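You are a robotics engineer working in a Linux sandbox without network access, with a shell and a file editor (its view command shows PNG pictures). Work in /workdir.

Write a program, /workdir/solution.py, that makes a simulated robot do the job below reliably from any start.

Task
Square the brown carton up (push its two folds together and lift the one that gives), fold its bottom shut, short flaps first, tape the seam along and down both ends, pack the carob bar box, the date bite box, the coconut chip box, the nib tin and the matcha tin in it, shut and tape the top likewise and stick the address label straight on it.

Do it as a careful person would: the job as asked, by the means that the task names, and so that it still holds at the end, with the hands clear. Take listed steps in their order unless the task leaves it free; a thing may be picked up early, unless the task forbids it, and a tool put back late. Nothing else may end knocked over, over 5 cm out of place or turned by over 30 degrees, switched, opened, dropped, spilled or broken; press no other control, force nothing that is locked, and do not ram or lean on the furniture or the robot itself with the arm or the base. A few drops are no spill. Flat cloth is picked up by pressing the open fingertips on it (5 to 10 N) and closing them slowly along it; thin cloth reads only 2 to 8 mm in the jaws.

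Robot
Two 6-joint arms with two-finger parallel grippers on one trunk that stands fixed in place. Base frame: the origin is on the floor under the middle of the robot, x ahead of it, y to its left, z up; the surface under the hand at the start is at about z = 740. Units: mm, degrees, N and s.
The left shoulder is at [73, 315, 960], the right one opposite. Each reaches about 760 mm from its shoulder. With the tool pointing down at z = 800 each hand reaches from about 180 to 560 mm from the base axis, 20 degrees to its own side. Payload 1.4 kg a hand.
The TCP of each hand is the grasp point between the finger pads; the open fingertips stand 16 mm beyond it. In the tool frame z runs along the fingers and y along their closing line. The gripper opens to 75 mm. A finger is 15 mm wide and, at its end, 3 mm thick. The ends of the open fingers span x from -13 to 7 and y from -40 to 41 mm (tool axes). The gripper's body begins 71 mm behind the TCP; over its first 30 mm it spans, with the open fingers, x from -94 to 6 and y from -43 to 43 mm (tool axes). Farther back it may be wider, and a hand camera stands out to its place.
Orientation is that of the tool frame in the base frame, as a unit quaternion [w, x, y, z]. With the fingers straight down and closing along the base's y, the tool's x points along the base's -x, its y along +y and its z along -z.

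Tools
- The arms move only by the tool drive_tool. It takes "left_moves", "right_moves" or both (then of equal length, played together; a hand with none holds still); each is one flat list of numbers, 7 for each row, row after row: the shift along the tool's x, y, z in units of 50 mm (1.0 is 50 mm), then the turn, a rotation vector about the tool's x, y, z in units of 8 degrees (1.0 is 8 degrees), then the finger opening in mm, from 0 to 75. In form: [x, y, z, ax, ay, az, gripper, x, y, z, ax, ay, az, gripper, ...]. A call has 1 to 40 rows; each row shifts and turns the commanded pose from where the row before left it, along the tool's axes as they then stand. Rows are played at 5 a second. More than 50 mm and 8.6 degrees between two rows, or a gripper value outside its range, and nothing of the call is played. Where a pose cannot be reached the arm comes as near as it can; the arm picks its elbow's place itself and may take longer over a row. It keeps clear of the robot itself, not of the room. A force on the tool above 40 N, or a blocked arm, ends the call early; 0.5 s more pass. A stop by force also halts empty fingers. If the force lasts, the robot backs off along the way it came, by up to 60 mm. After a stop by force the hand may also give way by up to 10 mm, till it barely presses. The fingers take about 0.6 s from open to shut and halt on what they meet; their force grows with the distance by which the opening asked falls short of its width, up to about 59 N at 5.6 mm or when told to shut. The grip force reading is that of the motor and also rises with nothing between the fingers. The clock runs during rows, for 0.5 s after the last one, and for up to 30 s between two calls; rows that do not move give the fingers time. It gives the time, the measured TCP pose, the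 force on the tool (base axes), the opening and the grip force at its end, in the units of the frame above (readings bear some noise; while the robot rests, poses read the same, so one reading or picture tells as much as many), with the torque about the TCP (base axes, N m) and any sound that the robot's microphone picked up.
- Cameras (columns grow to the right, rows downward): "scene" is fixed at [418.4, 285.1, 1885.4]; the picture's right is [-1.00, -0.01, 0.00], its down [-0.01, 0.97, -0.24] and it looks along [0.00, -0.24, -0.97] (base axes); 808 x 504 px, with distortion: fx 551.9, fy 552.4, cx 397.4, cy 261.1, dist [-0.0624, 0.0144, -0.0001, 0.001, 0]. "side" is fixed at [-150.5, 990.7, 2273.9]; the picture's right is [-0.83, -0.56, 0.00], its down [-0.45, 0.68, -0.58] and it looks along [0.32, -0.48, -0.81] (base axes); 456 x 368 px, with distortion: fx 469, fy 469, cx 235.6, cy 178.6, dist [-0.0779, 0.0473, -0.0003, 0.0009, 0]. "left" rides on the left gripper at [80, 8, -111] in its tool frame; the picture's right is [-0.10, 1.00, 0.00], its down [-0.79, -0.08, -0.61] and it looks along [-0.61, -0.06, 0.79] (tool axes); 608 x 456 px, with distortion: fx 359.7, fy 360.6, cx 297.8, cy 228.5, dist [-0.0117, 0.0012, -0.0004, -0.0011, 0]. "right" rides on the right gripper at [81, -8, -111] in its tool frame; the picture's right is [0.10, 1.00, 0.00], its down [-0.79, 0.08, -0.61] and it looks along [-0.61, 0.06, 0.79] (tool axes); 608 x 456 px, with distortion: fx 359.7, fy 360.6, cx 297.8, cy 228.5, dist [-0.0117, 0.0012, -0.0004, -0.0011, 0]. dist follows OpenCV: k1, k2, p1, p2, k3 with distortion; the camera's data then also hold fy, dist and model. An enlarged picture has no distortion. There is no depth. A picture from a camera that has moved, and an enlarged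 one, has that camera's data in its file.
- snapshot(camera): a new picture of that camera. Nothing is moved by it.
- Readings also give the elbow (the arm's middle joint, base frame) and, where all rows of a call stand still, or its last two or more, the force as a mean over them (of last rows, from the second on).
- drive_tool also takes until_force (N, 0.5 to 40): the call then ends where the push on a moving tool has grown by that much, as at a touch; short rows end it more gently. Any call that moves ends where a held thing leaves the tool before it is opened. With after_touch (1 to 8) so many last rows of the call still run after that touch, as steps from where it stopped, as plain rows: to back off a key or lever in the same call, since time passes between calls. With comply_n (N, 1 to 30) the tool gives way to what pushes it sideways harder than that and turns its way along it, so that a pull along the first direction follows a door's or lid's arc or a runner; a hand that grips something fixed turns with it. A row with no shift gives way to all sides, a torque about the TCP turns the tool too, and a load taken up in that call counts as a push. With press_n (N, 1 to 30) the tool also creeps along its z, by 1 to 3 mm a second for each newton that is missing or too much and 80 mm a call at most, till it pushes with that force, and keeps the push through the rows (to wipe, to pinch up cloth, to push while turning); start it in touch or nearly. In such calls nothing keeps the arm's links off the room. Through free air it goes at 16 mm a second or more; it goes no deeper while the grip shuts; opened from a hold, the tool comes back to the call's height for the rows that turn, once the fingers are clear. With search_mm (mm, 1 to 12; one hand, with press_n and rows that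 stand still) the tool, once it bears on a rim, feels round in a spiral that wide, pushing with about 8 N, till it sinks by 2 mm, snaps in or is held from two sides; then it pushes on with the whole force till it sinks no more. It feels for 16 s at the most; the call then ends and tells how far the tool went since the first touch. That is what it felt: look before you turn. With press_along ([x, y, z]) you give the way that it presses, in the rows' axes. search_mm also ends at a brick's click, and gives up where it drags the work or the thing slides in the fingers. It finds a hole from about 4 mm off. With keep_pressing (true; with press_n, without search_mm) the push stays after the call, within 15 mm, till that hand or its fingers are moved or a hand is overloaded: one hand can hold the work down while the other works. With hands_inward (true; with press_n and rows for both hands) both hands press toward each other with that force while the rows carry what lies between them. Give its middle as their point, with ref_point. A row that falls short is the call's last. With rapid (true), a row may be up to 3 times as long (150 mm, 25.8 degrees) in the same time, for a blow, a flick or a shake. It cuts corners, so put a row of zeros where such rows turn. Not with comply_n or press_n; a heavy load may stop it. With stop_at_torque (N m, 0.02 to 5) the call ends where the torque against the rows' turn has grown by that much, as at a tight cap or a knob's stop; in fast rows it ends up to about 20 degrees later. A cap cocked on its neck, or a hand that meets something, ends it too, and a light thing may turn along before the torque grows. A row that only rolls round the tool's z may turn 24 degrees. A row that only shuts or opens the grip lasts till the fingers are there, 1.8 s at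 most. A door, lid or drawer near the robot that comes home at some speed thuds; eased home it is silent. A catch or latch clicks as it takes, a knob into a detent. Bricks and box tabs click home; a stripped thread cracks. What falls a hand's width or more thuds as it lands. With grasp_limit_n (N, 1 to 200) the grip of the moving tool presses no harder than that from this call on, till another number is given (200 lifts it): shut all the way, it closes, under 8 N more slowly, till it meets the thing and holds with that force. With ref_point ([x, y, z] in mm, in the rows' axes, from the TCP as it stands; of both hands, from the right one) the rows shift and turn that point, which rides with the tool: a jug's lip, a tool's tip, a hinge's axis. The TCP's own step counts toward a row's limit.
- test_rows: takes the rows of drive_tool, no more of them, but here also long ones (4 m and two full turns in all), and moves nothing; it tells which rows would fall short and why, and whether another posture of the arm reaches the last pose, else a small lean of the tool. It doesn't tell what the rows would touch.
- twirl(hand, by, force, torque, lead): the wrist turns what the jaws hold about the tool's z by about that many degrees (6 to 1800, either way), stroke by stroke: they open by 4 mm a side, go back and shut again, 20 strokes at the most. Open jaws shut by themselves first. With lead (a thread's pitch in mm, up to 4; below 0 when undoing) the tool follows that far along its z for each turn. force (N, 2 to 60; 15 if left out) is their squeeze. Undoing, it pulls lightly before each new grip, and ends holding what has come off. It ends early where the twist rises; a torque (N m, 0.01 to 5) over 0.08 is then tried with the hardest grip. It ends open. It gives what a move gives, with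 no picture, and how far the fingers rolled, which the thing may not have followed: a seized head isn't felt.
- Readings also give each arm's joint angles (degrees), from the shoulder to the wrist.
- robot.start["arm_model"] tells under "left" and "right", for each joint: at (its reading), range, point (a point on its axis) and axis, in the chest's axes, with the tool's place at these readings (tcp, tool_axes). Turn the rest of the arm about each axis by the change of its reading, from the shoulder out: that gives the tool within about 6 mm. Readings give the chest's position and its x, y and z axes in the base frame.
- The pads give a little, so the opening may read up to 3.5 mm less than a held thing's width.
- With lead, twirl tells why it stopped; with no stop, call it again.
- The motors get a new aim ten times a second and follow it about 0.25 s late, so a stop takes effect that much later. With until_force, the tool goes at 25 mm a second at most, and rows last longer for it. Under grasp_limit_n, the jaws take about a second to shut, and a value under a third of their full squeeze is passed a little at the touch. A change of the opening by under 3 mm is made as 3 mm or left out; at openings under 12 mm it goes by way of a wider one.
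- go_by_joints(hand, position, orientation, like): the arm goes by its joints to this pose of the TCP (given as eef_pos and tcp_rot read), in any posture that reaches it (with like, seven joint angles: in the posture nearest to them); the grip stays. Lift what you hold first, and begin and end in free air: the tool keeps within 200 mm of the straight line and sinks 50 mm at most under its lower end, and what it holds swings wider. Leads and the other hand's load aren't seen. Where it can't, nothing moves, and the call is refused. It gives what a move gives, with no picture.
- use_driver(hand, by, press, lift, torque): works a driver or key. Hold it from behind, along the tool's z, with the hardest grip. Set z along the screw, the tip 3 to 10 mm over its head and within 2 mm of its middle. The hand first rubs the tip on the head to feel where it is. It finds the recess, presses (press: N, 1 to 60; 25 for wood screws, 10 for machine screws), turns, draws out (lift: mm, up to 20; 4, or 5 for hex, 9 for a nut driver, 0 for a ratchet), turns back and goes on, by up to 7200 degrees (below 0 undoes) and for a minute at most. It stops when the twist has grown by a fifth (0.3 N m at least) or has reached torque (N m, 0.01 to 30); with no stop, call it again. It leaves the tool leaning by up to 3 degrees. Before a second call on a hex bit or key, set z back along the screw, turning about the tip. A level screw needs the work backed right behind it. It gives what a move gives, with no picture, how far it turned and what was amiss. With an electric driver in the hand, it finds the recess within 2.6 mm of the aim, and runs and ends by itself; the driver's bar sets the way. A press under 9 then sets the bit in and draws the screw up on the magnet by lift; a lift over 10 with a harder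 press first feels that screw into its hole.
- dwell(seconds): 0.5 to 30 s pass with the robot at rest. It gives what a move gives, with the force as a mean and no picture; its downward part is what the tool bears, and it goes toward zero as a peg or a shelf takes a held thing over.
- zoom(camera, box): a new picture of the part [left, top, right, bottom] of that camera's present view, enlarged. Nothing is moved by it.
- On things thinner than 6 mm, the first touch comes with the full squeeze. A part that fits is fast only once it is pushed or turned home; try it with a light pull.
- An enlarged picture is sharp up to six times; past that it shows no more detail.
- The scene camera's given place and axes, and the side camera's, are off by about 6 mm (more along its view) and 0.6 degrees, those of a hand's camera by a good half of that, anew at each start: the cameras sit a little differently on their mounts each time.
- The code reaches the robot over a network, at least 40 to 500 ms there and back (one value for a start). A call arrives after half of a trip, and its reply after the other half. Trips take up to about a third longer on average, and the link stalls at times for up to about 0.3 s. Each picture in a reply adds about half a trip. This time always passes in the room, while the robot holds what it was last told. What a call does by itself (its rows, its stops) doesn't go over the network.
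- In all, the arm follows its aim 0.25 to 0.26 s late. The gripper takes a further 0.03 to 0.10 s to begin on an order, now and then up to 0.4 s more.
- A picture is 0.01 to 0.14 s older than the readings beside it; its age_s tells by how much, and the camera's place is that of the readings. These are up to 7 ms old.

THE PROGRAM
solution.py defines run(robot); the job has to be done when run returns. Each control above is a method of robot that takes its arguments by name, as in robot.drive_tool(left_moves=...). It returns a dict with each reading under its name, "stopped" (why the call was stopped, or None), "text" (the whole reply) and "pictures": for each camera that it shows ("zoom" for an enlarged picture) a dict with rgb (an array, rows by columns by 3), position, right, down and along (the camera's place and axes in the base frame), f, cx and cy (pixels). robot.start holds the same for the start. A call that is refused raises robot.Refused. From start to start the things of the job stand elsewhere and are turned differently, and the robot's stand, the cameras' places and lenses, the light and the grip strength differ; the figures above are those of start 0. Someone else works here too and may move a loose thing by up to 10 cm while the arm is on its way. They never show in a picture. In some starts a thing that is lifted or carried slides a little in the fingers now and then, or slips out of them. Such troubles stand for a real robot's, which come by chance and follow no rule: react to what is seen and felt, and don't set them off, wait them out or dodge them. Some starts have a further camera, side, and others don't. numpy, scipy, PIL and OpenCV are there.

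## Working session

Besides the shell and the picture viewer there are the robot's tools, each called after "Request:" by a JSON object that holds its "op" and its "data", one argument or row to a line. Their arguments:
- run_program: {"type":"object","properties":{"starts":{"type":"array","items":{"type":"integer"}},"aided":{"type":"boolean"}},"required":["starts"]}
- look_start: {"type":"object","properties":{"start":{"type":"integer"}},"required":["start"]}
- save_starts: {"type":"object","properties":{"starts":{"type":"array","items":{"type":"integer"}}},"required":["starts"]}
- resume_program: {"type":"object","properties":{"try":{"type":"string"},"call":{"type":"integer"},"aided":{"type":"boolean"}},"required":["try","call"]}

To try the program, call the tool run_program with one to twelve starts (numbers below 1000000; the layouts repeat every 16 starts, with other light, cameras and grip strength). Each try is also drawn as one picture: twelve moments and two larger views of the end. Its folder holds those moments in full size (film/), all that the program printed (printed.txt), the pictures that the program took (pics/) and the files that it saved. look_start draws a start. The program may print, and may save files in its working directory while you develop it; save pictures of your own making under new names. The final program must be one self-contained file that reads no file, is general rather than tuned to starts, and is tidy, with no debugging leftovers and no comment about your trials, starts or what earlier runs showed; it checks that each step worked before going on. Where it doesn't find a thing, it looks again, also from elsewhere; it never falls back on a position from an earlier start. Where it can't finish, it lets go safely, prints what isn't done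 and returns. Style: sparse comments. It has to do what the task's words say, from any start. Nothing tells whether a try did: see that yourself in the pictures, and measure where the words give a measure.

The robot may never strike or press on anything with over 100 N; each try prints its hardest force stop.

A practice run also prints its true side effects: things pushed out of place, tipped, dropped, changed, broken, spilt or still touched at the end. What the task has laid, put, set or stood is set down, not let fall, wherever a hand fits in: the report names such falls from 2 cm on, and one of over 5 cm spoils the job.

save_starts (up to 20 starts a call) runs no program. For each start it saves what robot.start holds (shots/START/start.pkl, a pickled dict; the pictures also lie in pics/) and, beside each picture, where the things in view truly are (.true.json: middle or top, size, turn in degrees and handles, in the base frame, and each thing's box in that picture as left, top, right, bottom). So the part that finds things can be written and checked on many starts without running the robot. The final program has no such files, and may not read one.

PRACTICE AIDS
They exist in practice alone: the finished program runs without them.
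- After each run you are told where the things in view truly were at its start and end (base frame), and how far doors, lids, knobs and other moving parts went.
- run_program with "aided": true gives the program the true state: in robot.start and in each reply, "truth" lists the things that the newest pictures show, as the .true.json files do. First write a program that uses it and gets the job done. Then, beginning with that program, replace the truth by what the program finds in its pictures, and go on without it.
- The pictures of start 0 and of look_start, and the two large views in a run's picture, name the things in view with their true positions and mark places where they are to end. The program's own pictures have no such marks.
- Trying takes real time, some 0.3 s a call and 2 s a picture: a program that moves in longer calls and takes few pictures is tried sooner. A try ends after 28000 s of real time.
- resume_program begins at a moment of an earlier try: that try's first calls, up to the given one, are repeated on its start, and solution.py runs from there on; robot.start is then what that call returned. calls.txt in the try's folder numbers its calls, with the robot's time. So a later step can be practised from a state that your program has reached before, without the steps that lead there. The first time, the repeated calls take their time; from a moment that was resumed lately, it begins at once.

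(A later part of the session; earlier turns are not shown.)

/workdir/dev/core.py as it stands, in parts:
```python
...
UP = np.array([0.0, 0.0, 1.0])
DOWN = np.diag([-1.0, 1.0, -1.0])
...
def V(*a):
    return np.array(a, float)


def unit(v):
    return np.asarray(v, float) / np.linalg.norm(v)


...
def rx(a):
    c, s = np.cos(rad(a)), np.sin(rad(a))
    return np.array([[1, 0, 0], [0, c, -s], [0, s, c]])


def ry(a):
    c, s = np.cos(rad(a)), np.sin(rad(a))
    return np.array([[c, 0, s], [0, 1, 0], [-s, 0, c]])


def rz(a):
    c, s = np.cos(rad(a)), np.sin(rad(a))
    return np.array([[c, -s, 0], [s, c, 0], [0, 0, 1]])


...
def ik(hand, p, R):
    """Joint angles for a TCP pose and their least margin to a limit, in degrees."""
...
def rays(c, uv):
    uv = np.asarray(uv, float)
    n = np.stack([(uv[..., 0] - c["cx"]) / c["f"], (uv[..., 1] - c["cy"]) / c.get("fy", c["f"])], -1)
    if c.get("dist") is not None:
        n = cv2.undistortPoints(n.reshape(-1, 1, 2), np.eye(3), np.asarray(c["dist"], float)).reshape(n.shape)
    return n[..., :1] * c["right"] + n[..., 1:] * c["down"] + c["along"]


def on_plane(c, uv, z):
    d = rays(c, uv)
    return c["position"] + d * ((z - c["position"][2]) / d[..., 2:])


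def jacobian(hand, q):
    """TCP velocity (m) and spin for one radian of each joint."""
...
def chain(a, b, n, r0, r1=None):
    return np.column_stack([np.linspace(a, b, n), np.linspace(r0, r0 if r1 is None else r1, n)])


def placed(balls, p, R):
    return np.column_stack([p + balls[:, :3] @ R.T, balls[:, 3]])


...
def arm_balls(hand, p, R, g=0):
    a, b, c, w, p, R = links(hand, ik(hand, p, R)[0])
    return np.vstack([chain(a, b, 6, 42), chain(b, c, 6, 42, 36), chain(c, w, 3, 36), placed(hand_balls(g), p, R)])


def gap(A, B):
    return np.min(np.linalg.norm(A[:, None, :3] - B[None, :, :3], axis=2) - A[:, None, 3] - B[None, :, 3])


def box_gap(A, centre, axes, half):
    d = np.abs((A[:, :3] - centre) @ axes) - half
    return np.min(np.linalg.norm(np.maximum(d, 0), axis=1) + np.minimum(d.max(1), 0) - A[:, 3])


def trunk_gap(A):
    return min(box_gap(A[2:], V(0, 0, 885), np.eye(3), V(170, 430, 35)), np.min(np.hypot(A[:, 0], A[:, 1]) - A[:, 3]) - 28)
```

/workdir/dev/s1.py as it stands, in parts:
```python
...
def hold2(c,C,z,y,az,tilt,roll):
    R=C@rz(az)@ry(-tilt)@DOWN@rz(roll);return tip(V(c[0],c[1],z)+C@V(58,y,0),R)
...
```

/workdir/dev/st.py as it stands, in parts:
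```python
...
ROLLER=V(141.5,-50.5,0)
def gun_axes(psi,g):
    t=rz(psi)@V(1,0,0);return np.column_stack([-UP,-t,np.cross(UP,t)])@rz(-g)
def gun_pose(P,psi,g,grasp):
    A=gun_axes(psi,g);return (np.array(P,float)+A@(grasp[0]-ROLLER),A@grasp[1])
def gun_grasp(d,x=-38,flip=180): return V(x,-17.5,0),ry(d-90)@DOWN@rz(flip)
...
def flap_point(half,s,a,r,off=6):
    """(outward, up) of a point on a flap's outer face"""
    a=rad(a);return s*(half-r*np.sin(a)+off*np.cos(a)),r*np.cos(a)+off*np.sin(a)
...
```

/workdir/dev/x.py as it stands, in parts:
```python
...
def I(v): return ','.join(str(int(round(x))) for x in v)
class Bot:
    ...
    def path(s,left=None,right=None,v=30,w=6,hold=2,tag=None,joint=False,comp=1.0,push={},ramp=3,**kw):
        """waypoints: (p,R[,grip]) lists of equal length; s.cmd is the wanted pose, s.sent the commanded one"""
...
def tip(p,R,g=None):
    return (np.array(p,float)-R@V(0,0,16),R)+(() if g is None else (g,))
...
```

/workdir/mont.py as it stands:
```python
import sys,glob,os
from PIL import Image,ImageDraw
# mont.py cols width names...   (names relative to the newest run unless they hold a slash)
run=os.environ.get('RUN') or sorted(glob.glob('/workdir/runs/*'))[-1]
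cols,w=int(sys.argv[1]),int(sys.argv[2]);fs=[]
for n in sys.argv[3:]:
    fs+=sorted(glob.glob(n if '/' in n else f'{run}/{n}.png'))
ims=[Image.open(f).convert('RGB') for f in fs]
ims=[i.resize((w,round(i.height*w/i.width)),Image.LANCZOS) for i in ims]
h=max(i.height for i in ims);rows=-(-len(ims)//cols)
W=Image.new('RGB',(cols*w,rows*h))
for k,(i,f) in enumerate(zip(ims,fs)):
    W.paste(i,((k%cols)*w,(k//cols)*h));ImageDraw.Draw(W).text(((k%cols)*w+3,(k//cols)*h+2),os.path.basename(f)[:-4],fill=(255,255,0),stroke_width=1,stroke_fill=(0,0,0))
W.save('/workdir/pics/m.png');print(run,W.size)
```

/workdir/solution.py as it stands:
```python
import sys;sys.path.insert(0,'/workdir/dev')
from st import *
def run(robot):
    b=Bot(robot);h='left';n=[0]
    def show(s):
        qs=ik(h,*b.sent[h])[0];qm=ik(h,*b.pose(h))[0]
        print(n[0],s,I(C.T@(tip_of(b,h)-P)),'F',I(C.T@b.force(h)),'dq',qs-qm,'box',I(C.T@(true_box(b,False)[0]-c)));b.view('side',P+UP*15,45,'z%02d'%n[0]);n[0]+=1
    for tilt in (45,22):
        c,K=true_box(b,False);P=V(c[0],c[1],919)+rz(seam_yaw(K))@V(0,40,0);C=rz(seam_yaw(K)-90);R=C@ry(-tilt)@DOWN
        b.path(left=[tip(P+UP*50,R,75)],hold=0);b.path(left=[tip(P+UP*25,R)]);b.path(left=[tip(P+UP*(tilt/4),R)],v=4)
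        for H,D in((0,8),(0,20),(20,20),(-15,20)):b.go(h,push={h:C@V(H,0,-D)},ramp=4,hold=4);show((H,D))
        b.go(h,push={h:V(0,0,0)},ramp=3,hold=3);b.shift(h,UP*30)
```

```bash
cd /workdir; ls shots/9 shots/9/pics shots/10/pics; python mont.py 2 800 shots/10/pics/*scene.png shots/10/pics/*side.png shots/9/pics/*scene.png shots/9/pics/*side.png
```

```text
shots/10/pics:
000_left.json
000_left.png
000_left.true.json
000_right.json
000_right.png
000_right.true.json
000_scene.json
000_scene.png
000_scene.true.json
000_side.json
000_side.png
000_side.true.json

shots/9:
pics
start.pkl

shots/9/pics:
000_left.json
000_left.png
000_left.true.json
000_right.json
000_right.png
000_right.true.json
000_scene.json
000_scene.png
000_scene.true.json
000_side.json
000_side.png
000_side.true.json
/workdir/runs/061_start9 (1600, 1292)
```

View /workdir/pics/m.png

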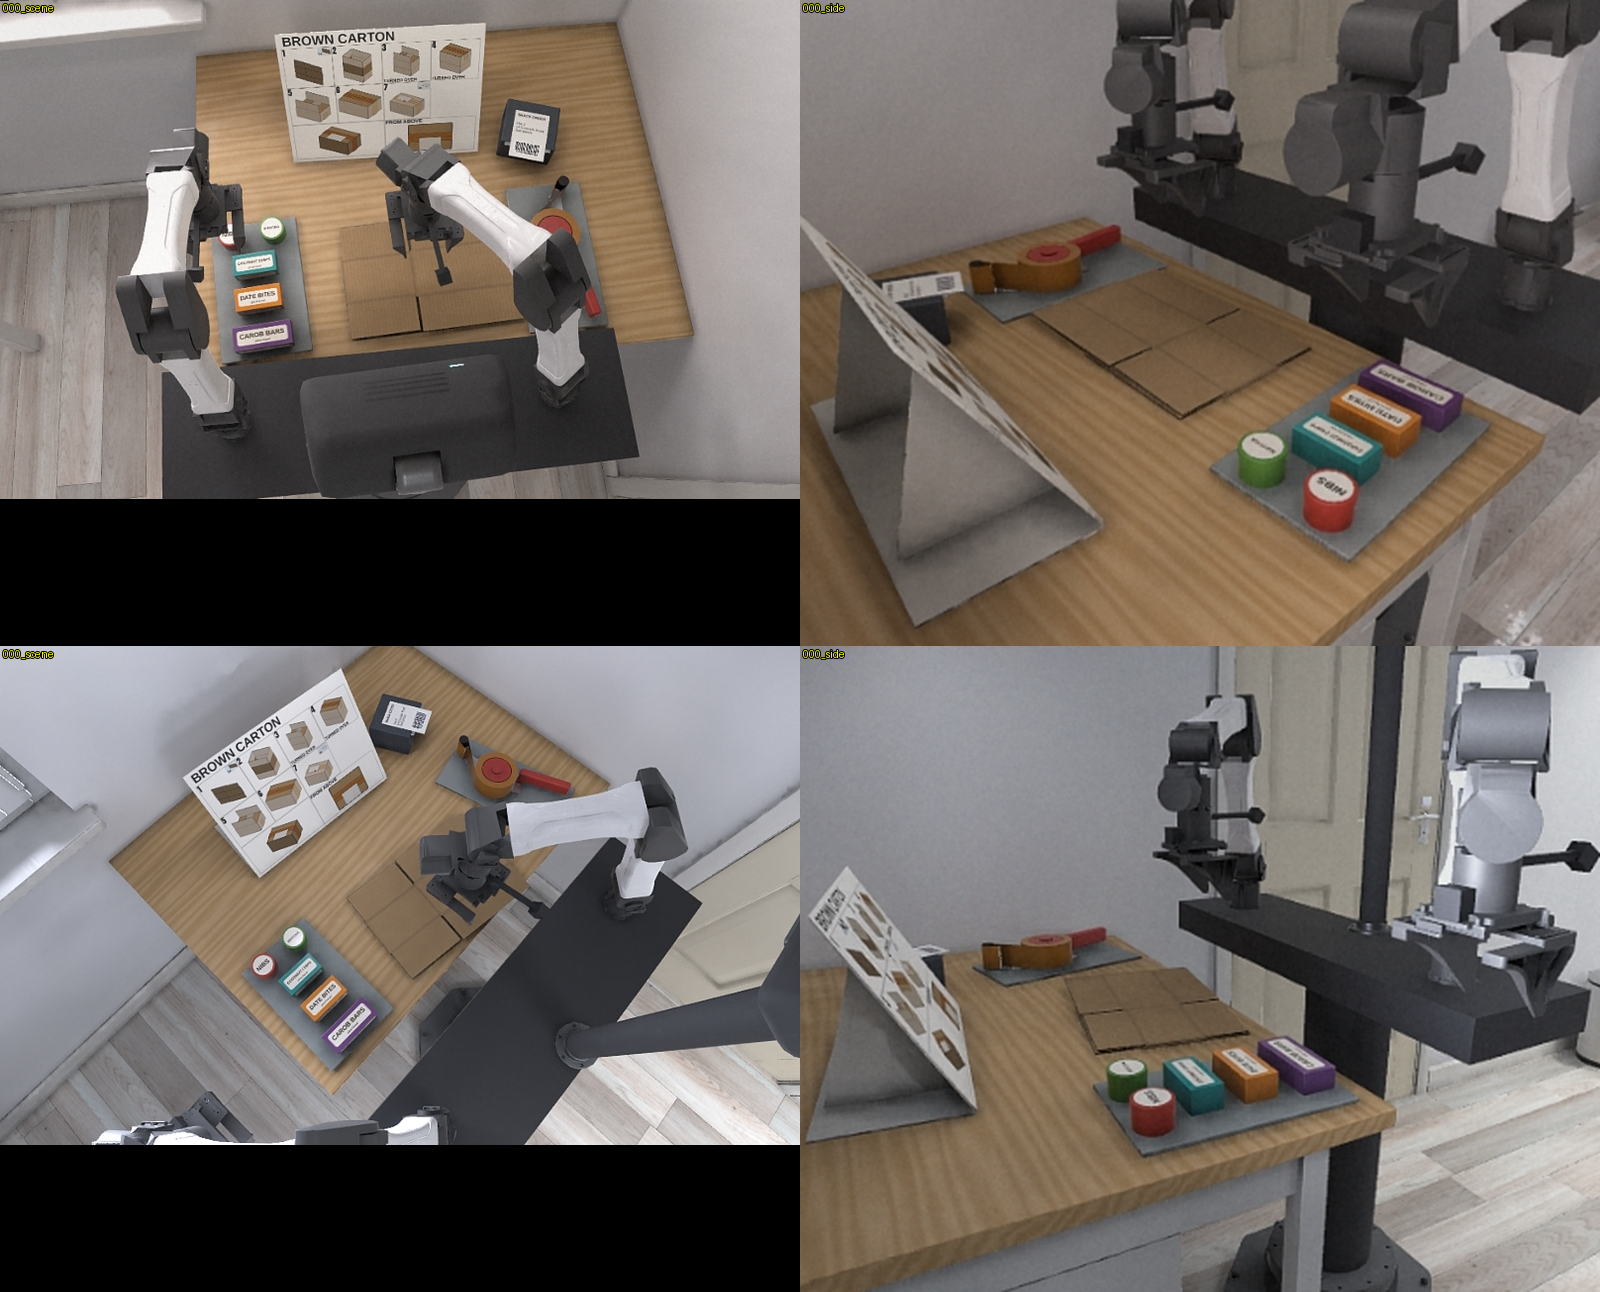

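```bash
cd /workdir; cat > dev/s3.py <<'E'
import sys;sys.path.insert(0,'/workdir/dev')
from st import *
def gun_balls(P,psi,g):
    A=gun_axes(psi,g);B=np.vstack([chain(V(-140,-17.5,0),V(-30,-17.5,0),5,16),[[37,8.5,0,56]],chain(V(80,-20,0),V(135,-45,0),3,30,25)])
    return placed(B,P-A@ROLLER,A)
def ev(c,yaw,top,G,hold2):
    C=rz(yaw);P=lambda y,z,x=0:V(c[0],c[1],740+top)+C@V(x,y,z);psi=yaw+90
    L1=tip(P(60,0),C@rz(-90)@ry(-25)@DOWN);L2=tip(P(hold2[0],0,56),C@rz(-90)@rx(-hold2[1])@ry(-hold2[2])@DOWN)
    out=[min(ik('left',*L1)[1],ik('left',*L2)[1],ik('left',L1[0]+UP*55,L1[1])[1])];m=[];g=[];tq=[]
    for L,gg,path in((L1,75,[(-150,20,10,0),(-145,-65,10,0),(-125,-65,10,1),(-125,0,10,1),(-100,14,10,2),(-25,12,0,2)]),(L2,0,[(-25,12,0,2),(40,12,-30,2),(110,12,-57,2),(125,-15,-57,3),(125,-65,-57,3),(125,-65,-33,3),(160,-50,-33,0)])):
        BL=arm_balls('left',*L,gg)
        for y,z,ga,f in path:
            W=gun_pose(P(y,z),psi,ga,G);q,mm=ik('right',*W);m.append(mm);BR=arm_balls('right',*W,22)
            g.append(min(gap(BL,np.vstack([BR,gun_balls(P(y,z),psi,ga)])),trunk_gap(BR)))
            F=[V(0,0,0),C[:,1]*8,-UP*8,-C[:,1]*8][f];tq.append(np.abs(jacobian('right',q).T@np.r_[F+UP*5,np.cross((P(y,z)-W[0])/1000,F)+np.cross((gun_axes(psi,ga)@V(60,15,0))/1000,UP*5)])[3:])
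    return out[0],min(m),np.argmin(m),min(g),np.argmin(g),np.max(tq,0)
if __name__=='__main__':
  for d in(80,60):
    G=gun_grasp(d,-38)
    for c in((452,-30),(452,-70),(430,-30)):
      for yaw in(35,45,55,65):
        print(d,c,yaw,*[I(r[:5])+' '+str(r[5]) for r in [ev(c,yaw,top,G,(20,18,15)) for top in(179,106)]],sep=' | ')
E
python dev/s3.py
```

```text
80 | (452, -30) | 35 | -23,35,9,-47,8 [1.  1.7 2. ] | -7,35,10,-52,11 [1.  1.7 2. ]
80 | (452, -30) | 45 | -7,39,10,-42,10 [0.9 1.7 2. ] | 9,24,10,-23,8 [0.9 1.7 2. ]
80 | (452, -30) | 55 | 8,31,0,-6,7 [1.  1.7 2. ] | 26,14,10,-26,10 [1.  1.7 2. ]
80 | (452, -30) | 65 | 23,3,0,-6,7 [1.2 1.7 2. ] | 41,4,10,-39,10 [1.2 1.7 2. ]
80 | (452, -70) | 35 | -33,36,9,-46,9 [0.9 1.7 2. ] | -18,29,10,-50,12 [0.9 1.7 2. ]
80 | (452, -70) | 45 | -18,35,10,-19,10 [0.8 1.7 2. ] | -2,18,10,-19,8 [0.8 1.7 2. ]
80 | (452, -70) | 55 | -2,28,10,-6,7 [1.  1.7 2. ] | 14,8,10,-26,10 [1.  1.7 2. ]
80 | (452, -70) | 65 | 12,1,0,-6,7 [1.4 1.8 2. ] | 30,-3,10,-39,10 [1.4 1.8 2. ]
80 | (430, -30) | 35 | -10,33,9,-48,8 [1.  1.7 2. ] | 6,33,9,-30,12 [1.  1.7 2. ]
80 | (430, -30) | 45 | 5,39,10,-31,10 [0.9 1.7 2. ] | 22,24,10,-26,10 [0.9 1.7 2. ]
80 | (430, -30) | 55 | 20,33,10,-6,7 [0.9 1.7 2. ] | 37,14,10,-40,10 [0.9 1.7 2. ]
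80 | (430, -30) | 65 | 29,16,0,-6,7 [1.1 1.7 2. ] | 44,4,10,-40,10 [1.1 1.7 2. ]
60 | (452, -30) | 35 | -23,23,9,-47,8 [1.2 2.3 1.8] | -7,23,9,-52,11 [1.2 2.3 1.8]
60 | (452, -30) | 45 | -7,3,0,-42,10 [1.1 2.3 1.8] | 9,28,9,-23,8 [1.1 2.3 1.8]
60 | (452, -30) | 55 | 8,-25,0,-6,7 [1.5 2.2 1.8] | 26,2,0,-25,10 [1.5 2.2 1.8]
60 | (452, -30) | 65 | 23,-53,0,-6,7 [1.9 2.1 1.8] | 41,-28,0,-28,10 [1.9 2.1 1.8]
60 | (452, -70) | 35 | -33,23,9,-47,10 [1.2 2.3 1.8] | -18,23,9,-51,9 [1.2 2.3 1.8]
60 | (452, -70) | 45 | -18,0,0,-19,10 [1.3 2.3 1.8] | -2,29,0,-19,8 [1.3 2.3 1.8]
60 | (452, -70) | 55 | -2,-27,0,-6,7 [1.7 2.2 1.8] | 14,-1,0,-25,10 [1.7 2.2 1.8]
60 | (452, -70) | 65 | 12,-55,0,-6,7 [2.1 2.1 1.8] | 30,-30,0,-28,10 [2.1 2.1 1.8]
60 | (430, -30) | 35 | -10,21,9,-48,8 [1.4 2.3 1.8] | 6,21,9,-54,9 [1.4 2.3 1.8]
60 | (430, -30) | 45 | 5,14,0,-31,10 [1.  2.3 1.8] | 22,26,9,-29,10 [1.  2.3 1.8]
60 | (430, -30) | 55 | 20,-13,0,-6,7 [1.5 2.2 1.8] | 37,15,0,-39,10 [1.5 2.2 1.8]
60 | (430, -30) | 65 | 29,-41,0,-10,9 [1.8 2.1 1.8] | 44,-15,0,-39,10 [1.8 2.1 1.8]
```

```bash
cd /workdir; python - <<'E'
import sys,pickle;sys.path.insert(0,'dev')
from core import *
np.set_printoptions(precision=0,suppress=True)
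def tri(*O):
    A=0;b=0
    for c,uv in O:
        d=unit(rays(c,V(*uv)*c['rgb'].shape[1]/800));M=np.eye(3)-np.outer(d,d);A=A+M;b=b+M@c['position']
    return np.linalg.solve(A,b)
P=pickle.load(open('shots/9/start.pkl','rb'))['pictures'];sc,si=P['scene'],P['side']
p=tri((sc,(621,192)),(si,(379,255)));print(p)
for uv in((621,192),(701,257)):print(on_plane(sc,V(*uv)*1.01,p[2]))
k=si['rgb'].shape[1]/800
a=on_plane(si,V(673,382)*k,p[2]);print(a);d=rays(si,V(673,417)*k);print(si['position']+d*(a[1]-si['position'][1])/d[1])
print('card',tri((sc,(263,232)),(si,(176,465))),tri((sc,(183,131)),(si,(8,285))))
P=pickle.load(open('shots/10/start.pkl','rb'))['pictures'];sc,si=P['scene'],P['side']
print(tri((sc,(613,328)),(si,(335,187))),'card',tri((sc,(293,162)),(si,(301,523))))
E
```

```text
[ 158. -460.  847.]
[ 152. -455.  847.]
[ -72. -442.  847.]
[179. 438. 847.]
[171. 438. 798.]
card [741. 162. 741.] [898. 151. 996.]
[ 166. -426.  865.] card [637. 183. 761.]
```

```bash
cd /workdir; sed -i 's/box_gap(A\[2:\], V(0, 0, 885), np.eye(3), V(170, 430, 35))/box_gap(A[2:], V(48, 0, 830), np.eye(3), V(122, 450, 30))/' dev/core.py
cat > dev/s3.py <<'E'
import sys;sys.path.insert(0,'/workdir/dev')
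from st import *
def gun_balls(P,psi,g):
    A=gun_axes(psi,g);B=np.vstack([chain(V(-140,-17.5,0),V(-30,-17.5,0),5,16),[[37+27*np.cos(a),8.5+27*np.sin(a),0,31] for a in np.arange(6)],chain(V(80,-20,0),V(135,-45,0),3,30,25)])
    return placed(B,P-A@ROLLER,A)
def ev(c,yaw,top,G,hold2):
    C=rz(yaw);P=lambda y,z,x=0:V(c[0],c[1],740+top)+C@V(x,y,z);psi=yaw+90
    L1=tip(P(60,0),C@rz(-90)@ry(-25)@DOWN);L2=tip(P(hold2[0],0,58),C@rz(-90)@rx(-hold2[1])@ry(-hold2[2])@DOWN)
    out=[min(ik('left',*L1)[1],ik('left',*L2)[1],ik('left',L1[0]+UP*55,L1[1])[1])];m=[];g=[];t=[]
    for L,gg,path in((L1,75,[(-150,20,10,0),(-145,-65,10,0),(-125,-65,10,1),(-125,0,10,1),(-100,14,10,2),(-25,12,0,2)]),(L2,0,[(-25,12,0,2),(40,12,-30,2),(110,12,-52,2),(125,-15,-52,3),(125,-62,-52,3),(125,-62,-33,3),(150,-50,-33,0)])):
        BL=arm_balls('left',*L,gg)
        for y,z,ga,f in path:
            W=gun_pose(P(y,z),psi,ga,G);q,mm=ik('right',*W);m.append(mm);BR=arm_balls('right',*W,22)
            g.append(gap(BL,np.vstack([BR,gun_balls(P(y,z),psi,ga)])));t.append(trunk_gap(BR))
    return out[0],min(m),np.argmin(m),min(g),np.argmin(g),min(t),np.argmin(t)
if __name__=='__main__':
  G=gun_grasp(80,-38)
  for h2 in((20,18,15),(0,22,20)):
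    for c in((452,-30),(452,-60),(430,-30)):
      for yaw in(45,55,62):
        print(h2,c,yaw,*[I(r) for r in [ev(c,yaw,top,G,h2) for top in(179,106)]],sep=' | ')
E
python dev/s3.py
```

```text
(20, 18, 15) | (452, -30) | 45 | -8,42,0,-34,10,48,10 | 9,28,10,-35,8,40,10
(20, 18, 15) | (452, -30) | 55 | 8,31,0,15,9,46,10 | 25,19,10,15,7,35,10
(20, 18, 15) | (452, -30) | 62 | 19,11,0,15,7,50,10 | 36,13,10,15,7,35,10
(20, 18, 15) | (452, -60) | 45 | -15,38,0,-23,10,53,10 | 1,24,10,-21,9,40,10
(20, 18, 15) | (452, -60) | 55 | 0,30,0,15,7,51,9 | 17,15,10,15,7,35,10
(20, 18, 15) | (452, -60) | 62 | 11,10,0,15,7,60,10 | 28,9,10,15,7,35,10
(20, 18, 15) | (430, -30) | 45 | 5,42,0,-29,9,33,9 | 22,28,10,-16,8,21,10
(20, 18, 15) | (430, -30) | 55 | 20,34,0,15,7,27,10 | 37,19,10,15,7,16,10
(20, 18, 15) | (430, -30) | 62 | 27,24,0,15,7,29,10 | 42,13,10,15,7,16,10
(0, 22, 20) | (452, -30) | 45 | -7,42,0,-30,10,48,10 | 9,28,10,-32,8,40,10
(0, 22, 20) | (452, -30) | 55 | 10,31,0,18,9,46,10 | 27,19,10,22,7,35,10
(0, 22, 20) | (452, -30) | 62 | 22,11,0,22,7,50,10 | 39,13,10,22,7,35,10
(0, 22, 20) | (452, -60) | 45 | -15,38,0,-18,10,53,10 | 1,24,10,-18,9,40,10
(0, 22, 20) | (452, -60) | 55 | 3,30,0,22,7,51,9 | 19,15,10,22,7,35,10
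(0, 22, 20) | (452, -60) | 62 | 15,10,0,22,7,60,10 | 32,9,10,22,7,35,10
(0, 22, 20) | (430, -30) | 45 | 5,42,0,-25,9,33,9 | 22,28,10,-16,9,21,10
(0, 22, 20) | (430, -30) | 55 | 23,34,0,22,7,27,10 | 40,19,10,22,7,16,10
(0, 22, 20) | (430, -30) | 62 | 31,24,0,22,7,29,10 | 47,13,10,22,7,16,10
```

```bash
cd /workdir; for r in 029 037 041; do echo "== $r"; tail -n +3 runs/${r}_start9/solution.py | cut -c1-260; cut -c1-200 runs/${r}_start9/printed.txt | tail -8; done; python - <<'E'
import json,glob
T={}
for f in glob.glob('shots/9/pics/*.true.json'):
    for t in json.load(open(f))['things']: T[t['name']]=t
for k,t in T.items():
    if 'carton' in k: print({a:b for a,b in t.items() if a not in('box','shut','open')})
E
```

```text
== 029
def run(robot):
    b=Bot(robot);ready(b);b.snap('scene');t=b.truth['brown carton']
    square(b,V(*t['centre'][:2],740),t['yaw']+90,V(410,-25,740))
    c,K=true_box(b);assert wall(b)>75
    carry(b,c+V(0,0,10),rz(seam_yaw(K)),-50,V(380,-40,866),rz(0),34,905)
[up] #34 | l 382,63,922 e-9,-16,7 r4 F-5,0,0 w75 | r 383,-153,924 e-8,16,9 r4 F-5,0,0 w75
    box 407,-55,903 seam -13 roll 29 top [ 98 -13 -15] n 9 bb0 fb0 lb0 rb-0 lt1 rt-0 lw123
[rot] #38 | l 382,68,899 e-4,-16,5 r3 F-7,-1,0 w75 | r 393,-146,922 e8,18,27 r7 F-5,-2,7 w75
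    box 408,-41,901 seam -6 roll 37 top [100  -9  -1] n 9 bb0 fb-0 lb0 rb-0 bt-0 rt-1 lw126
[down] #42 | l 376,70,888 e-10,-14,18 r5 F-2,4,6 w75 | r 396,-142,920 e11,22,50 r11 F-2,-3,15 w74
    box 407,-34,896 seam -4 roll 36 top [100  -6  -2] n 10 bb0 fb-0 lb0 rb-0 bt-0 rt-1 lw126 rw126
[off] #46 | l 382,121,872 e-3,-1,-3 r1 F6,0,-2 w75 | r 384,-201,876 e-1,0,1 r1 F4,0,-1 w75
    box 404,-57,845 seam -9 roll 47 top [ 99 -13  -3] n 9 bb0 fb-0 lb0 rb-0 bt-0 lw67 rw67
== 037
def run(robot):
    b=Bot(robot)
    stand(b,V(406,-51,819),0,V(410,-30,0),15,True);b.view('scene',V(410,-30,850),260,'s3')
[grip] #30 | r 366,-51,951 e3,0,8 r2 F-1,0,-2 w3
    box 439,-47,832 seam 2 roll -1 top [ 99   3 -16] n 9 bb-33 fb0 lb0 rb-0 lt1 lw92 rw92
[hang] #35 | r 328,-52,1029 e-3,-1,-4 r1 F-5,-5,-5 w3
    box 306,-51,895 seam 17 roll 0 top [ 54  17 -82] n 9 bb-16 fb0 lb0 rb-0 lt1 lw90 rw90
[down] #39 | r 462,-18,965 e-3,-3,5 r0 F-8,-7,0 w3
    box 400,-28,866 seam 17 roll 0 top [   0    0 -100] n 9 bb19 fb0 lb0 rb-0 lt1 lw88 rw88
[off] #44 | r 441,-21,1039 e0,1,-1 r0 F-5,-6,-4 w75
    box 389,-31,866 seam 16 roll 0 top [   0    0 -100] n 8 bb2 fb0 lb0 rb-0 lt1 lw88
== 041
def run(robot):
    b=Bot(robot);C=rz(16)
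    def ang(t):
        b.snap('scene');b.snap('side');print(t,[b.truth[s+' bottom flap']['now'] for s in SIDE])
    for F in(3,6,10):
        b.path(left=[(None,None)],right=[(None,None)],push={h:C@V(0,s*.6*F,-.8*F) for h,s in SIDE.items()},hold=6,tag=f'F{F}');ang(F)
    b.dwell(25);ang('held')
    b.path(**{h:[(b.cmd[h][0]+C@V(0,-s*12,35),None),(b.cmd[h][0]+C@V(0,-s*5,110),None)] for h,s in SIDE.items()},push=FREE,v=15);ang('free');b.dwell(20);ang('later')
3 [124.3, 130.4]
[F6] #53 | l 351,34,899 e2,-3,2 r2 F0,-4,3 w0 | r 394,-112,891 e3,-2,-6 r0 F0,3,5 w0
6 [131.9, 141.5]
[F10] #56 | l 348,41,892 e-1,4,-5 r1 F1,-5,5 w0 | r 395,-119,885 e4,-10,-12 r2 F0,5,8 w0
10 [142.7, 151.4]
held [144.2, 151.4]
free [87.5, 92.1]
later [87.5, 92.1]
{'name': 'brown carton', 'centre': [396.0, -24.0, 742.0], 'size': [220.0, 101.0, 4.0], 'yaw': -99.0, 'tilt': 0, 'foot_top_z': [740.0, 743.0]}
{'name': 'brown carton inside', 'top': [352.0, -18.0, 818.0], 'size': [208.0, 138.0], 'yaw': -99.0}
{'name': 'brown carton front bottom flap', 'centre': [308.0, -11.0, 742.0], 'handles': [[284.0, 29.0, 742.0]], 'moves': 'turns', 'axis': [0.15, 0.99, 0.0], 'pivot': [346.0, -17.0, 742.0], 'now': 0.0, 'shut_open': [90.0, 0.0]}
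{'name': 'brown carton left bottom flap', 'centre': [317.0, 23.0, 748.0], 'handles': [[284.0, 4.0, 749.0]], 'moves': 'turns', 'axis': [-0.15, -0.99, 0.03], 'pivot': [355.0, 18.0, 748.0], 'now': 0.0, 'shut_open': [90.0, 0.0]}
{'name': 'brown carton back bottom flap', 'centre': [285.0, -159.0, 751.0], 'handles': [[250.0, -190.0, 751.0]], 'moves': 'turns', 'axis': [-0.15, -0.99, 0.0], 'pivot': [323.0, -165.0, 751.0], 'now': 0.0, 'shut_open': [90.0, 0.0]}
{'name': 'brown carton left wall', 'centre': [401.0, 10.0, 748.0], 'moves': 'turns', 'axis': [-0.99, 0.15, 0.0], 'pivot': [390.0, -64.0, 749.0], 'now': 2.0, 'shut_open': [90.0, 0.0]}
{'name': 'brown carton back wall', 'centre': [373.0, -172.0, 751.0], 'moves': 'turns', 'axis': [-0.99, 0.15, 0.0], 'pivot': [356.0, -281.0, 749.0], 'now': 178.0, 'shut_open': [90.0, 0.0]}
{'name': 'brown carton front top flap', 'centre': [484.0, -38.0, 742.0], 'handles': [[513.0, -43.0, 742.0]], 'moves': 'turns', 'axis': [-0.15, -0.99, 0.0], 'pivot': [446.0, -32.0, 742.0], 'now': 0.0, 'shut_open': [90.0, 0.0]}
{'name': 'brown carton left top flap', 'centre': [485.0, -3.0, 748.0], 'handles': [[514.0, -7.0, 748.0]], 'moves': 'turns', 'axis': [0.15, 0.99, -0.03], 'pivot': [447.0, 3.0, 748.0], 'now': 0.0, 'shut_open': [90.0, 0.0]}
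{'name': 'brown carton back top flap', 'centre': [461.0, -186.0, 751.0], 'handles': [[490.0, -191.0, 751.0]], 'moves': 'turns', 'axis': [0.15, 0.99, 0.0], 'pivot': [423.0, -180.0, 751.0], 'now': 0.0, 'shut_open': [90.0, 0.0]}
```

```bash
cd /workdir; cat > dev/s4.py <<'E'
import sys;sys.path.insert(0,'/workdir/dev')
from st import *
from scipy.optimize import minimize
def fine(g=0):
    w=g/2;P=[chain(V(-44,0,-166),V(-44,0,-120),3,33),chain(V(-20,0,-125),V(65,0,-113),6,7),[[80,0,-111,21]]]
    for s in(1,-1):
        P+=[chain(V(-86,s*35,-80),V(-2,s*35,-80),6,9),chain(V(-86,s*35,-95),V(-2,s*35,-95),4,9),
            chain(V(4,s*(w+2),-5),V(2,s*(w+23),-66),5,3,5),chain(V(-20,s*(w+2),-5),V(-42,s*(w+10),-42),3,3,4),chain(V(-42,s*(w+10),-42),V(-88,s*(w+23),-68),3,4)]
    return np.vstack(P)
def short_case(h,c,yaw,z,a,x,A):
    s=SIDE[h];C=rz(yaw);o=V(*c,740+z);r=np.interp(a,[0,45,80,156],[55,62,52,50]);y,zz=flap_point(111.7,s,a,r,6)
    p,R=tip(V(x,y,zz),A);B=placed(fine(),p,R)
    g=min(box_gap(B,V(k*76.7,0,-10),np.eye(3),V(2,111,90)) for k in(1,-1))
    yy,z2=flap_point(111.7,s,a,37.7,0);F=rx(s*a)
    g2=min(box_gap(B,V(0,yy,z2),F,V(75,1.7,37.7)),box_gap(B,V(0,s*111.7,-50),np.eye(3),V(75,2,50)))
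    g3=np.min(s*B[:,1]-B[:,3])
    return ik(h,o+C@p,C@R)[1],g,g2,g3
if __name__=='__main__':
  for h in ('right',):
    for z in(173,100):
      for a in(0,45,90,125,156):
        res=[]
        for roll in range(0,360,45):
            def f(v):
                A=ry(-v[0])@rx(v[1])@DOWN@rz(v[2]);m=np.min([short_case(h,c,y,z,a,v[3],A) for c,y in(((455,-10),63),((445,-30),57))],0)
                return -min(m[0]/2,m[1]+5,m[2]*2,m[3],12)+.02*abs(v[3])+.01*abs(v[0])
            r=minimize(f,[15,10,roll,10],method='Nelder-Mead',options=dict(maxfev=250,initial_simplex=V(15,10,roll,10)+np.vstack([np.zeros(4),15*np.eye(4)])));res.append((r.fun,*r.x))
        res.sort();print(h,z,a,*[I(r) for r in res[:4]],sep=' | ')
E
time python dev/s4.py
```

```text
right | 173 | 0 | -11,62,22,153,-22 | -11,62,22,153,-22 | -9,35,6,301,-6 | -9,34,5,302,-16
right | 173 | 45 | -12,31,-7,-2,0 | -12,33,-3,-8,0 | -12,35,9,131,0 | -12,36,4,344,0
right | 173 | 90 | -12,28,-2,363,0 | -12,28,-1,-2,0 | -11,43,15,7,5 | -10,56,30,314,48
right | 173 | 125 | -10,26,0,15,-5 | -10,40,21,311,31 | -9,41,22,304,41 | -9,40,23,310,30
right | 173 | 156 | -7,26,4,327,16 | -4,21,-10,4,-23 | -3,15,10,286,0 | -2,25,10,285,14
right | 100 | 0 | -11,54,18,-14,0 | -11,61,23,150,0 | -11,62,23,150,0 | -11,65,22,21,-10
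right | 100 | 45 | -12,28,10,129,0 | -12,28,3,-16,0 | -12,30,11,131,0 | -12,31,14,136,0
right | 100 | 90 | -12,21,-3,15,0 | -12,21,-2,364,0 | -12,26,4,20,0 | -5,50,20,103,-24
right | 100 | 125 | -12,24,2,7,-8 | -11,34,19,329,20 | -11,35,21,314,25 | -8,24,16,324,2
right | 100 | 156 | -8,19,4,327,8 | -4,10,11,286,0 | -3,20,1,13,4 | -3,17,10,284,40
real	0m18.199s
user	0m16.985s
sys	0m0.197s
```

```bash
cd /workdir; cat > /tmp/g.py <<'E'
import sys;sys.path.insert(0,'/workdir/dev')
from s4 import *
for c,yaw in(((400,-30),15),((400,0),15),((410,0),25),((390,-10),25),((400,0),0)):
  for name,A in(('edge',lambda s,a:ry(-12)@rx(-s*np.interp(a,[90,156],[27,16]))@DOWN@rz(90*s)),('edge20',lambda s,a:ry(-18)@rx(-s*np.interp(a,[90,156],[24,14]))@DOWN@rz(90*s)),('flat',lambda s,a:rx(-s*np.interp(a,[60,110],[24,10]))@ry(-16)@DOWN)):
    o=[]
    for h,s in SIDE.items():
        m=np.array([[short_case(h,c,yaw,z,a,-15 if name=='flat' else 10,A(s,a)) for a in(0,45,90,125,156)] for z in(173,100)]).min(0);o.append(I(m[:,0])+' / '+I(m.min(0)[1:]))
    print(c,yaw,name,*o,sep=' | ')
E
python /tmp/g.py
```

```text
(400, -30) | 15 | edge | 42,44,52,52,51 / 14,0,11 | 23,28,38,41,40 / 14,0,11
(400, -30) | 15 | edge20 | 45,46,54,55,54 / 3,0,6 | 32,37,41,42,41 / 3,0,6
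(400, -30) | 15 | flat | 44,46,44,44,49 / -4,0,39 | 28,33,40,44,48 / -4,0,39
(400, 0) | 15 | edge | 42,44,53,53,52 / 14,0,11 | 25,29,39,43,44 / 14,0,11
(400, 0) | 15 | edge20 | 45,46,55,56,56 / 3,0,6 | 34,38,45,46,45 / 3,0,6
(400, 0) | 15 | flat | 44,46,45,46,51 / -4,0,39 | 29,34,39,43,47 / -4,0,39
(410, 0) | 25 | edge | 44,45,54,53,52 / 14,0,11 | 14,19,30,33,32 / 14,0,11
(410, 0) | 25 | edge20 | 45,46,55,55,54 / 3,0,6 | 24,30,32,34,33 / 3,0,6
(410, 0) | 25 | flat | 45,46,44,44,49 / -4,0,39 | 19,25,33,39,42 / -4,0,39
(390, -10) | 25 | edge | 44,45,54,54,52 / 14,0,11 | 16,22,31,33,32 / 14,0,11
(390, -10) | 25 | edge20 | 45,46,55,54,54 / 3,0,6 | 23,31,33,34,33 / 3,0,6
(390, -10) | 25 | flat | 44,46,44,44,49 / -4,0,39 | 22,27,36,41,45 / -4,0,39
(400, 0) | 0 | edge | 35,38,48,50,50 / 14,0,11 | 35,38,48,50,50 / 14,0,11
(400, 0) | 0 | edge20 | 41,44,53,56,57 / 3,0,6 | 41,44,53,56,57 / 3,0,6
(400, 0) | 0 | flat | 39,42,44,46,50 / -4,0,39 | 39,42,44,46,50 / -4,0,39
```

```bash
cd /workdir; cat > /tmp/g.py <<'E'
import sys;sys.path.insert(0,'/workdir/dev')
from s4 import *
for h,s in SIDE.items():
    res=[]
    for el in(10,20,30,40,50):
      for az in range(-50,51,10):
        for roll in range(0,360,30):
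            A=rz(90+90*s+az)@ry(el-90)@DOWN@rz(roll);lam=deg(np.arcsin(-s*A[0,2]))
            if lam<40: continue
            B=placed(fine(),*tip(V(0,0,0),A));clear=np.min(s*B[:,0]-B[:,3]);low=np.min(B[:,2]-B[:,3])+826-786
            if clear<5 or low<15: continue
            m=1e9;t=1e9
            for c,yaw in(((455,-10),64),((455,-30),56),((435,-30),56)):
                C=rz(yaw)
                for x,y,z in((110,-45,86),(78,-45,86),(78,-90,200),(78,45,97),(110,45,97),(110,45,170)):
                    W=tip(V(*c,740+z)+C@V(s*x,y,0),C@A);m=min(m,ik(h,*W)[1])
                    if m>0:t=min(t,trunk_gap(arm_balls(h,*W)))
            res.append((min(m,t/2,25)+lam/4,m,t,lam,el,az,roll,clear,low))
    res.sort(reverse=True)
    for r in res[:7]:print(h,I(r))
E
time python /tmp/g.py
```

```text
left 23,11,101,46,20,40,270,9,31
left 23,11,107,46,20,40,300,9,25
left 10,-1,115,42,30,40,330,9,22
left 6,-5,102,42,30,40,270,8,46
left 4,-6,107,42,30,40,300,8,44
left 1,-9,98,42,40,30,180,8,23
left -7,-21,78,54,20,30,300,12,25
right 39,29,55,54,30,20,90,6,46
right 39,29,89,54,30,20,120,12,16
right 37,29,60,49,40,10,90,8,49
right 37,26,97,49,40,10,120,11,37
right 37,23,44,59,30,10,90,10,46
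right 37,31,102,46,40,20,120,11,37
right 35,21,81,59,30,10,120,14,16
real	0m1.989s
user	0m1.577s
sys	0m0.124s
```

```bash
cd /workdir; sed -i 's/((110,-45,86),(78,-45,86),(78,-90,200),(78,45,97),(110,45,97),(110,45,170))/((100,45,86),(78,45,86),(78,135,200),(78,-10,97),(100,-10,97),(110,20,170))/' /tmp/g.py; python /tmp/g.py
```

```text
left 37,28,115,49,30,30,330,9,22
left 35,31,129,42,30,40,330,9,22
left 35,30,122,42,30,40,300,8,44
left 35,30,118,42,30,40,270,8,46
left 32,20,112,46,20,40,300,9,25
left 32,18,96,54,20,30,270,11,31
left 32,18,104,54,20,30,300,12,25
right 39,30,55,54,30,20,90,6,46
right 39,25,86,54,30,20,120,12,16
right 37,30,57,49,40,10,90,8,49
right 37,28,97,49,30,30,120,7,16
right 37,32,98,46,40,20,120,11,37
right 36,20,53,62,20,20,60,6,25
right 36,24,42,59,30,10,90,10,46
```

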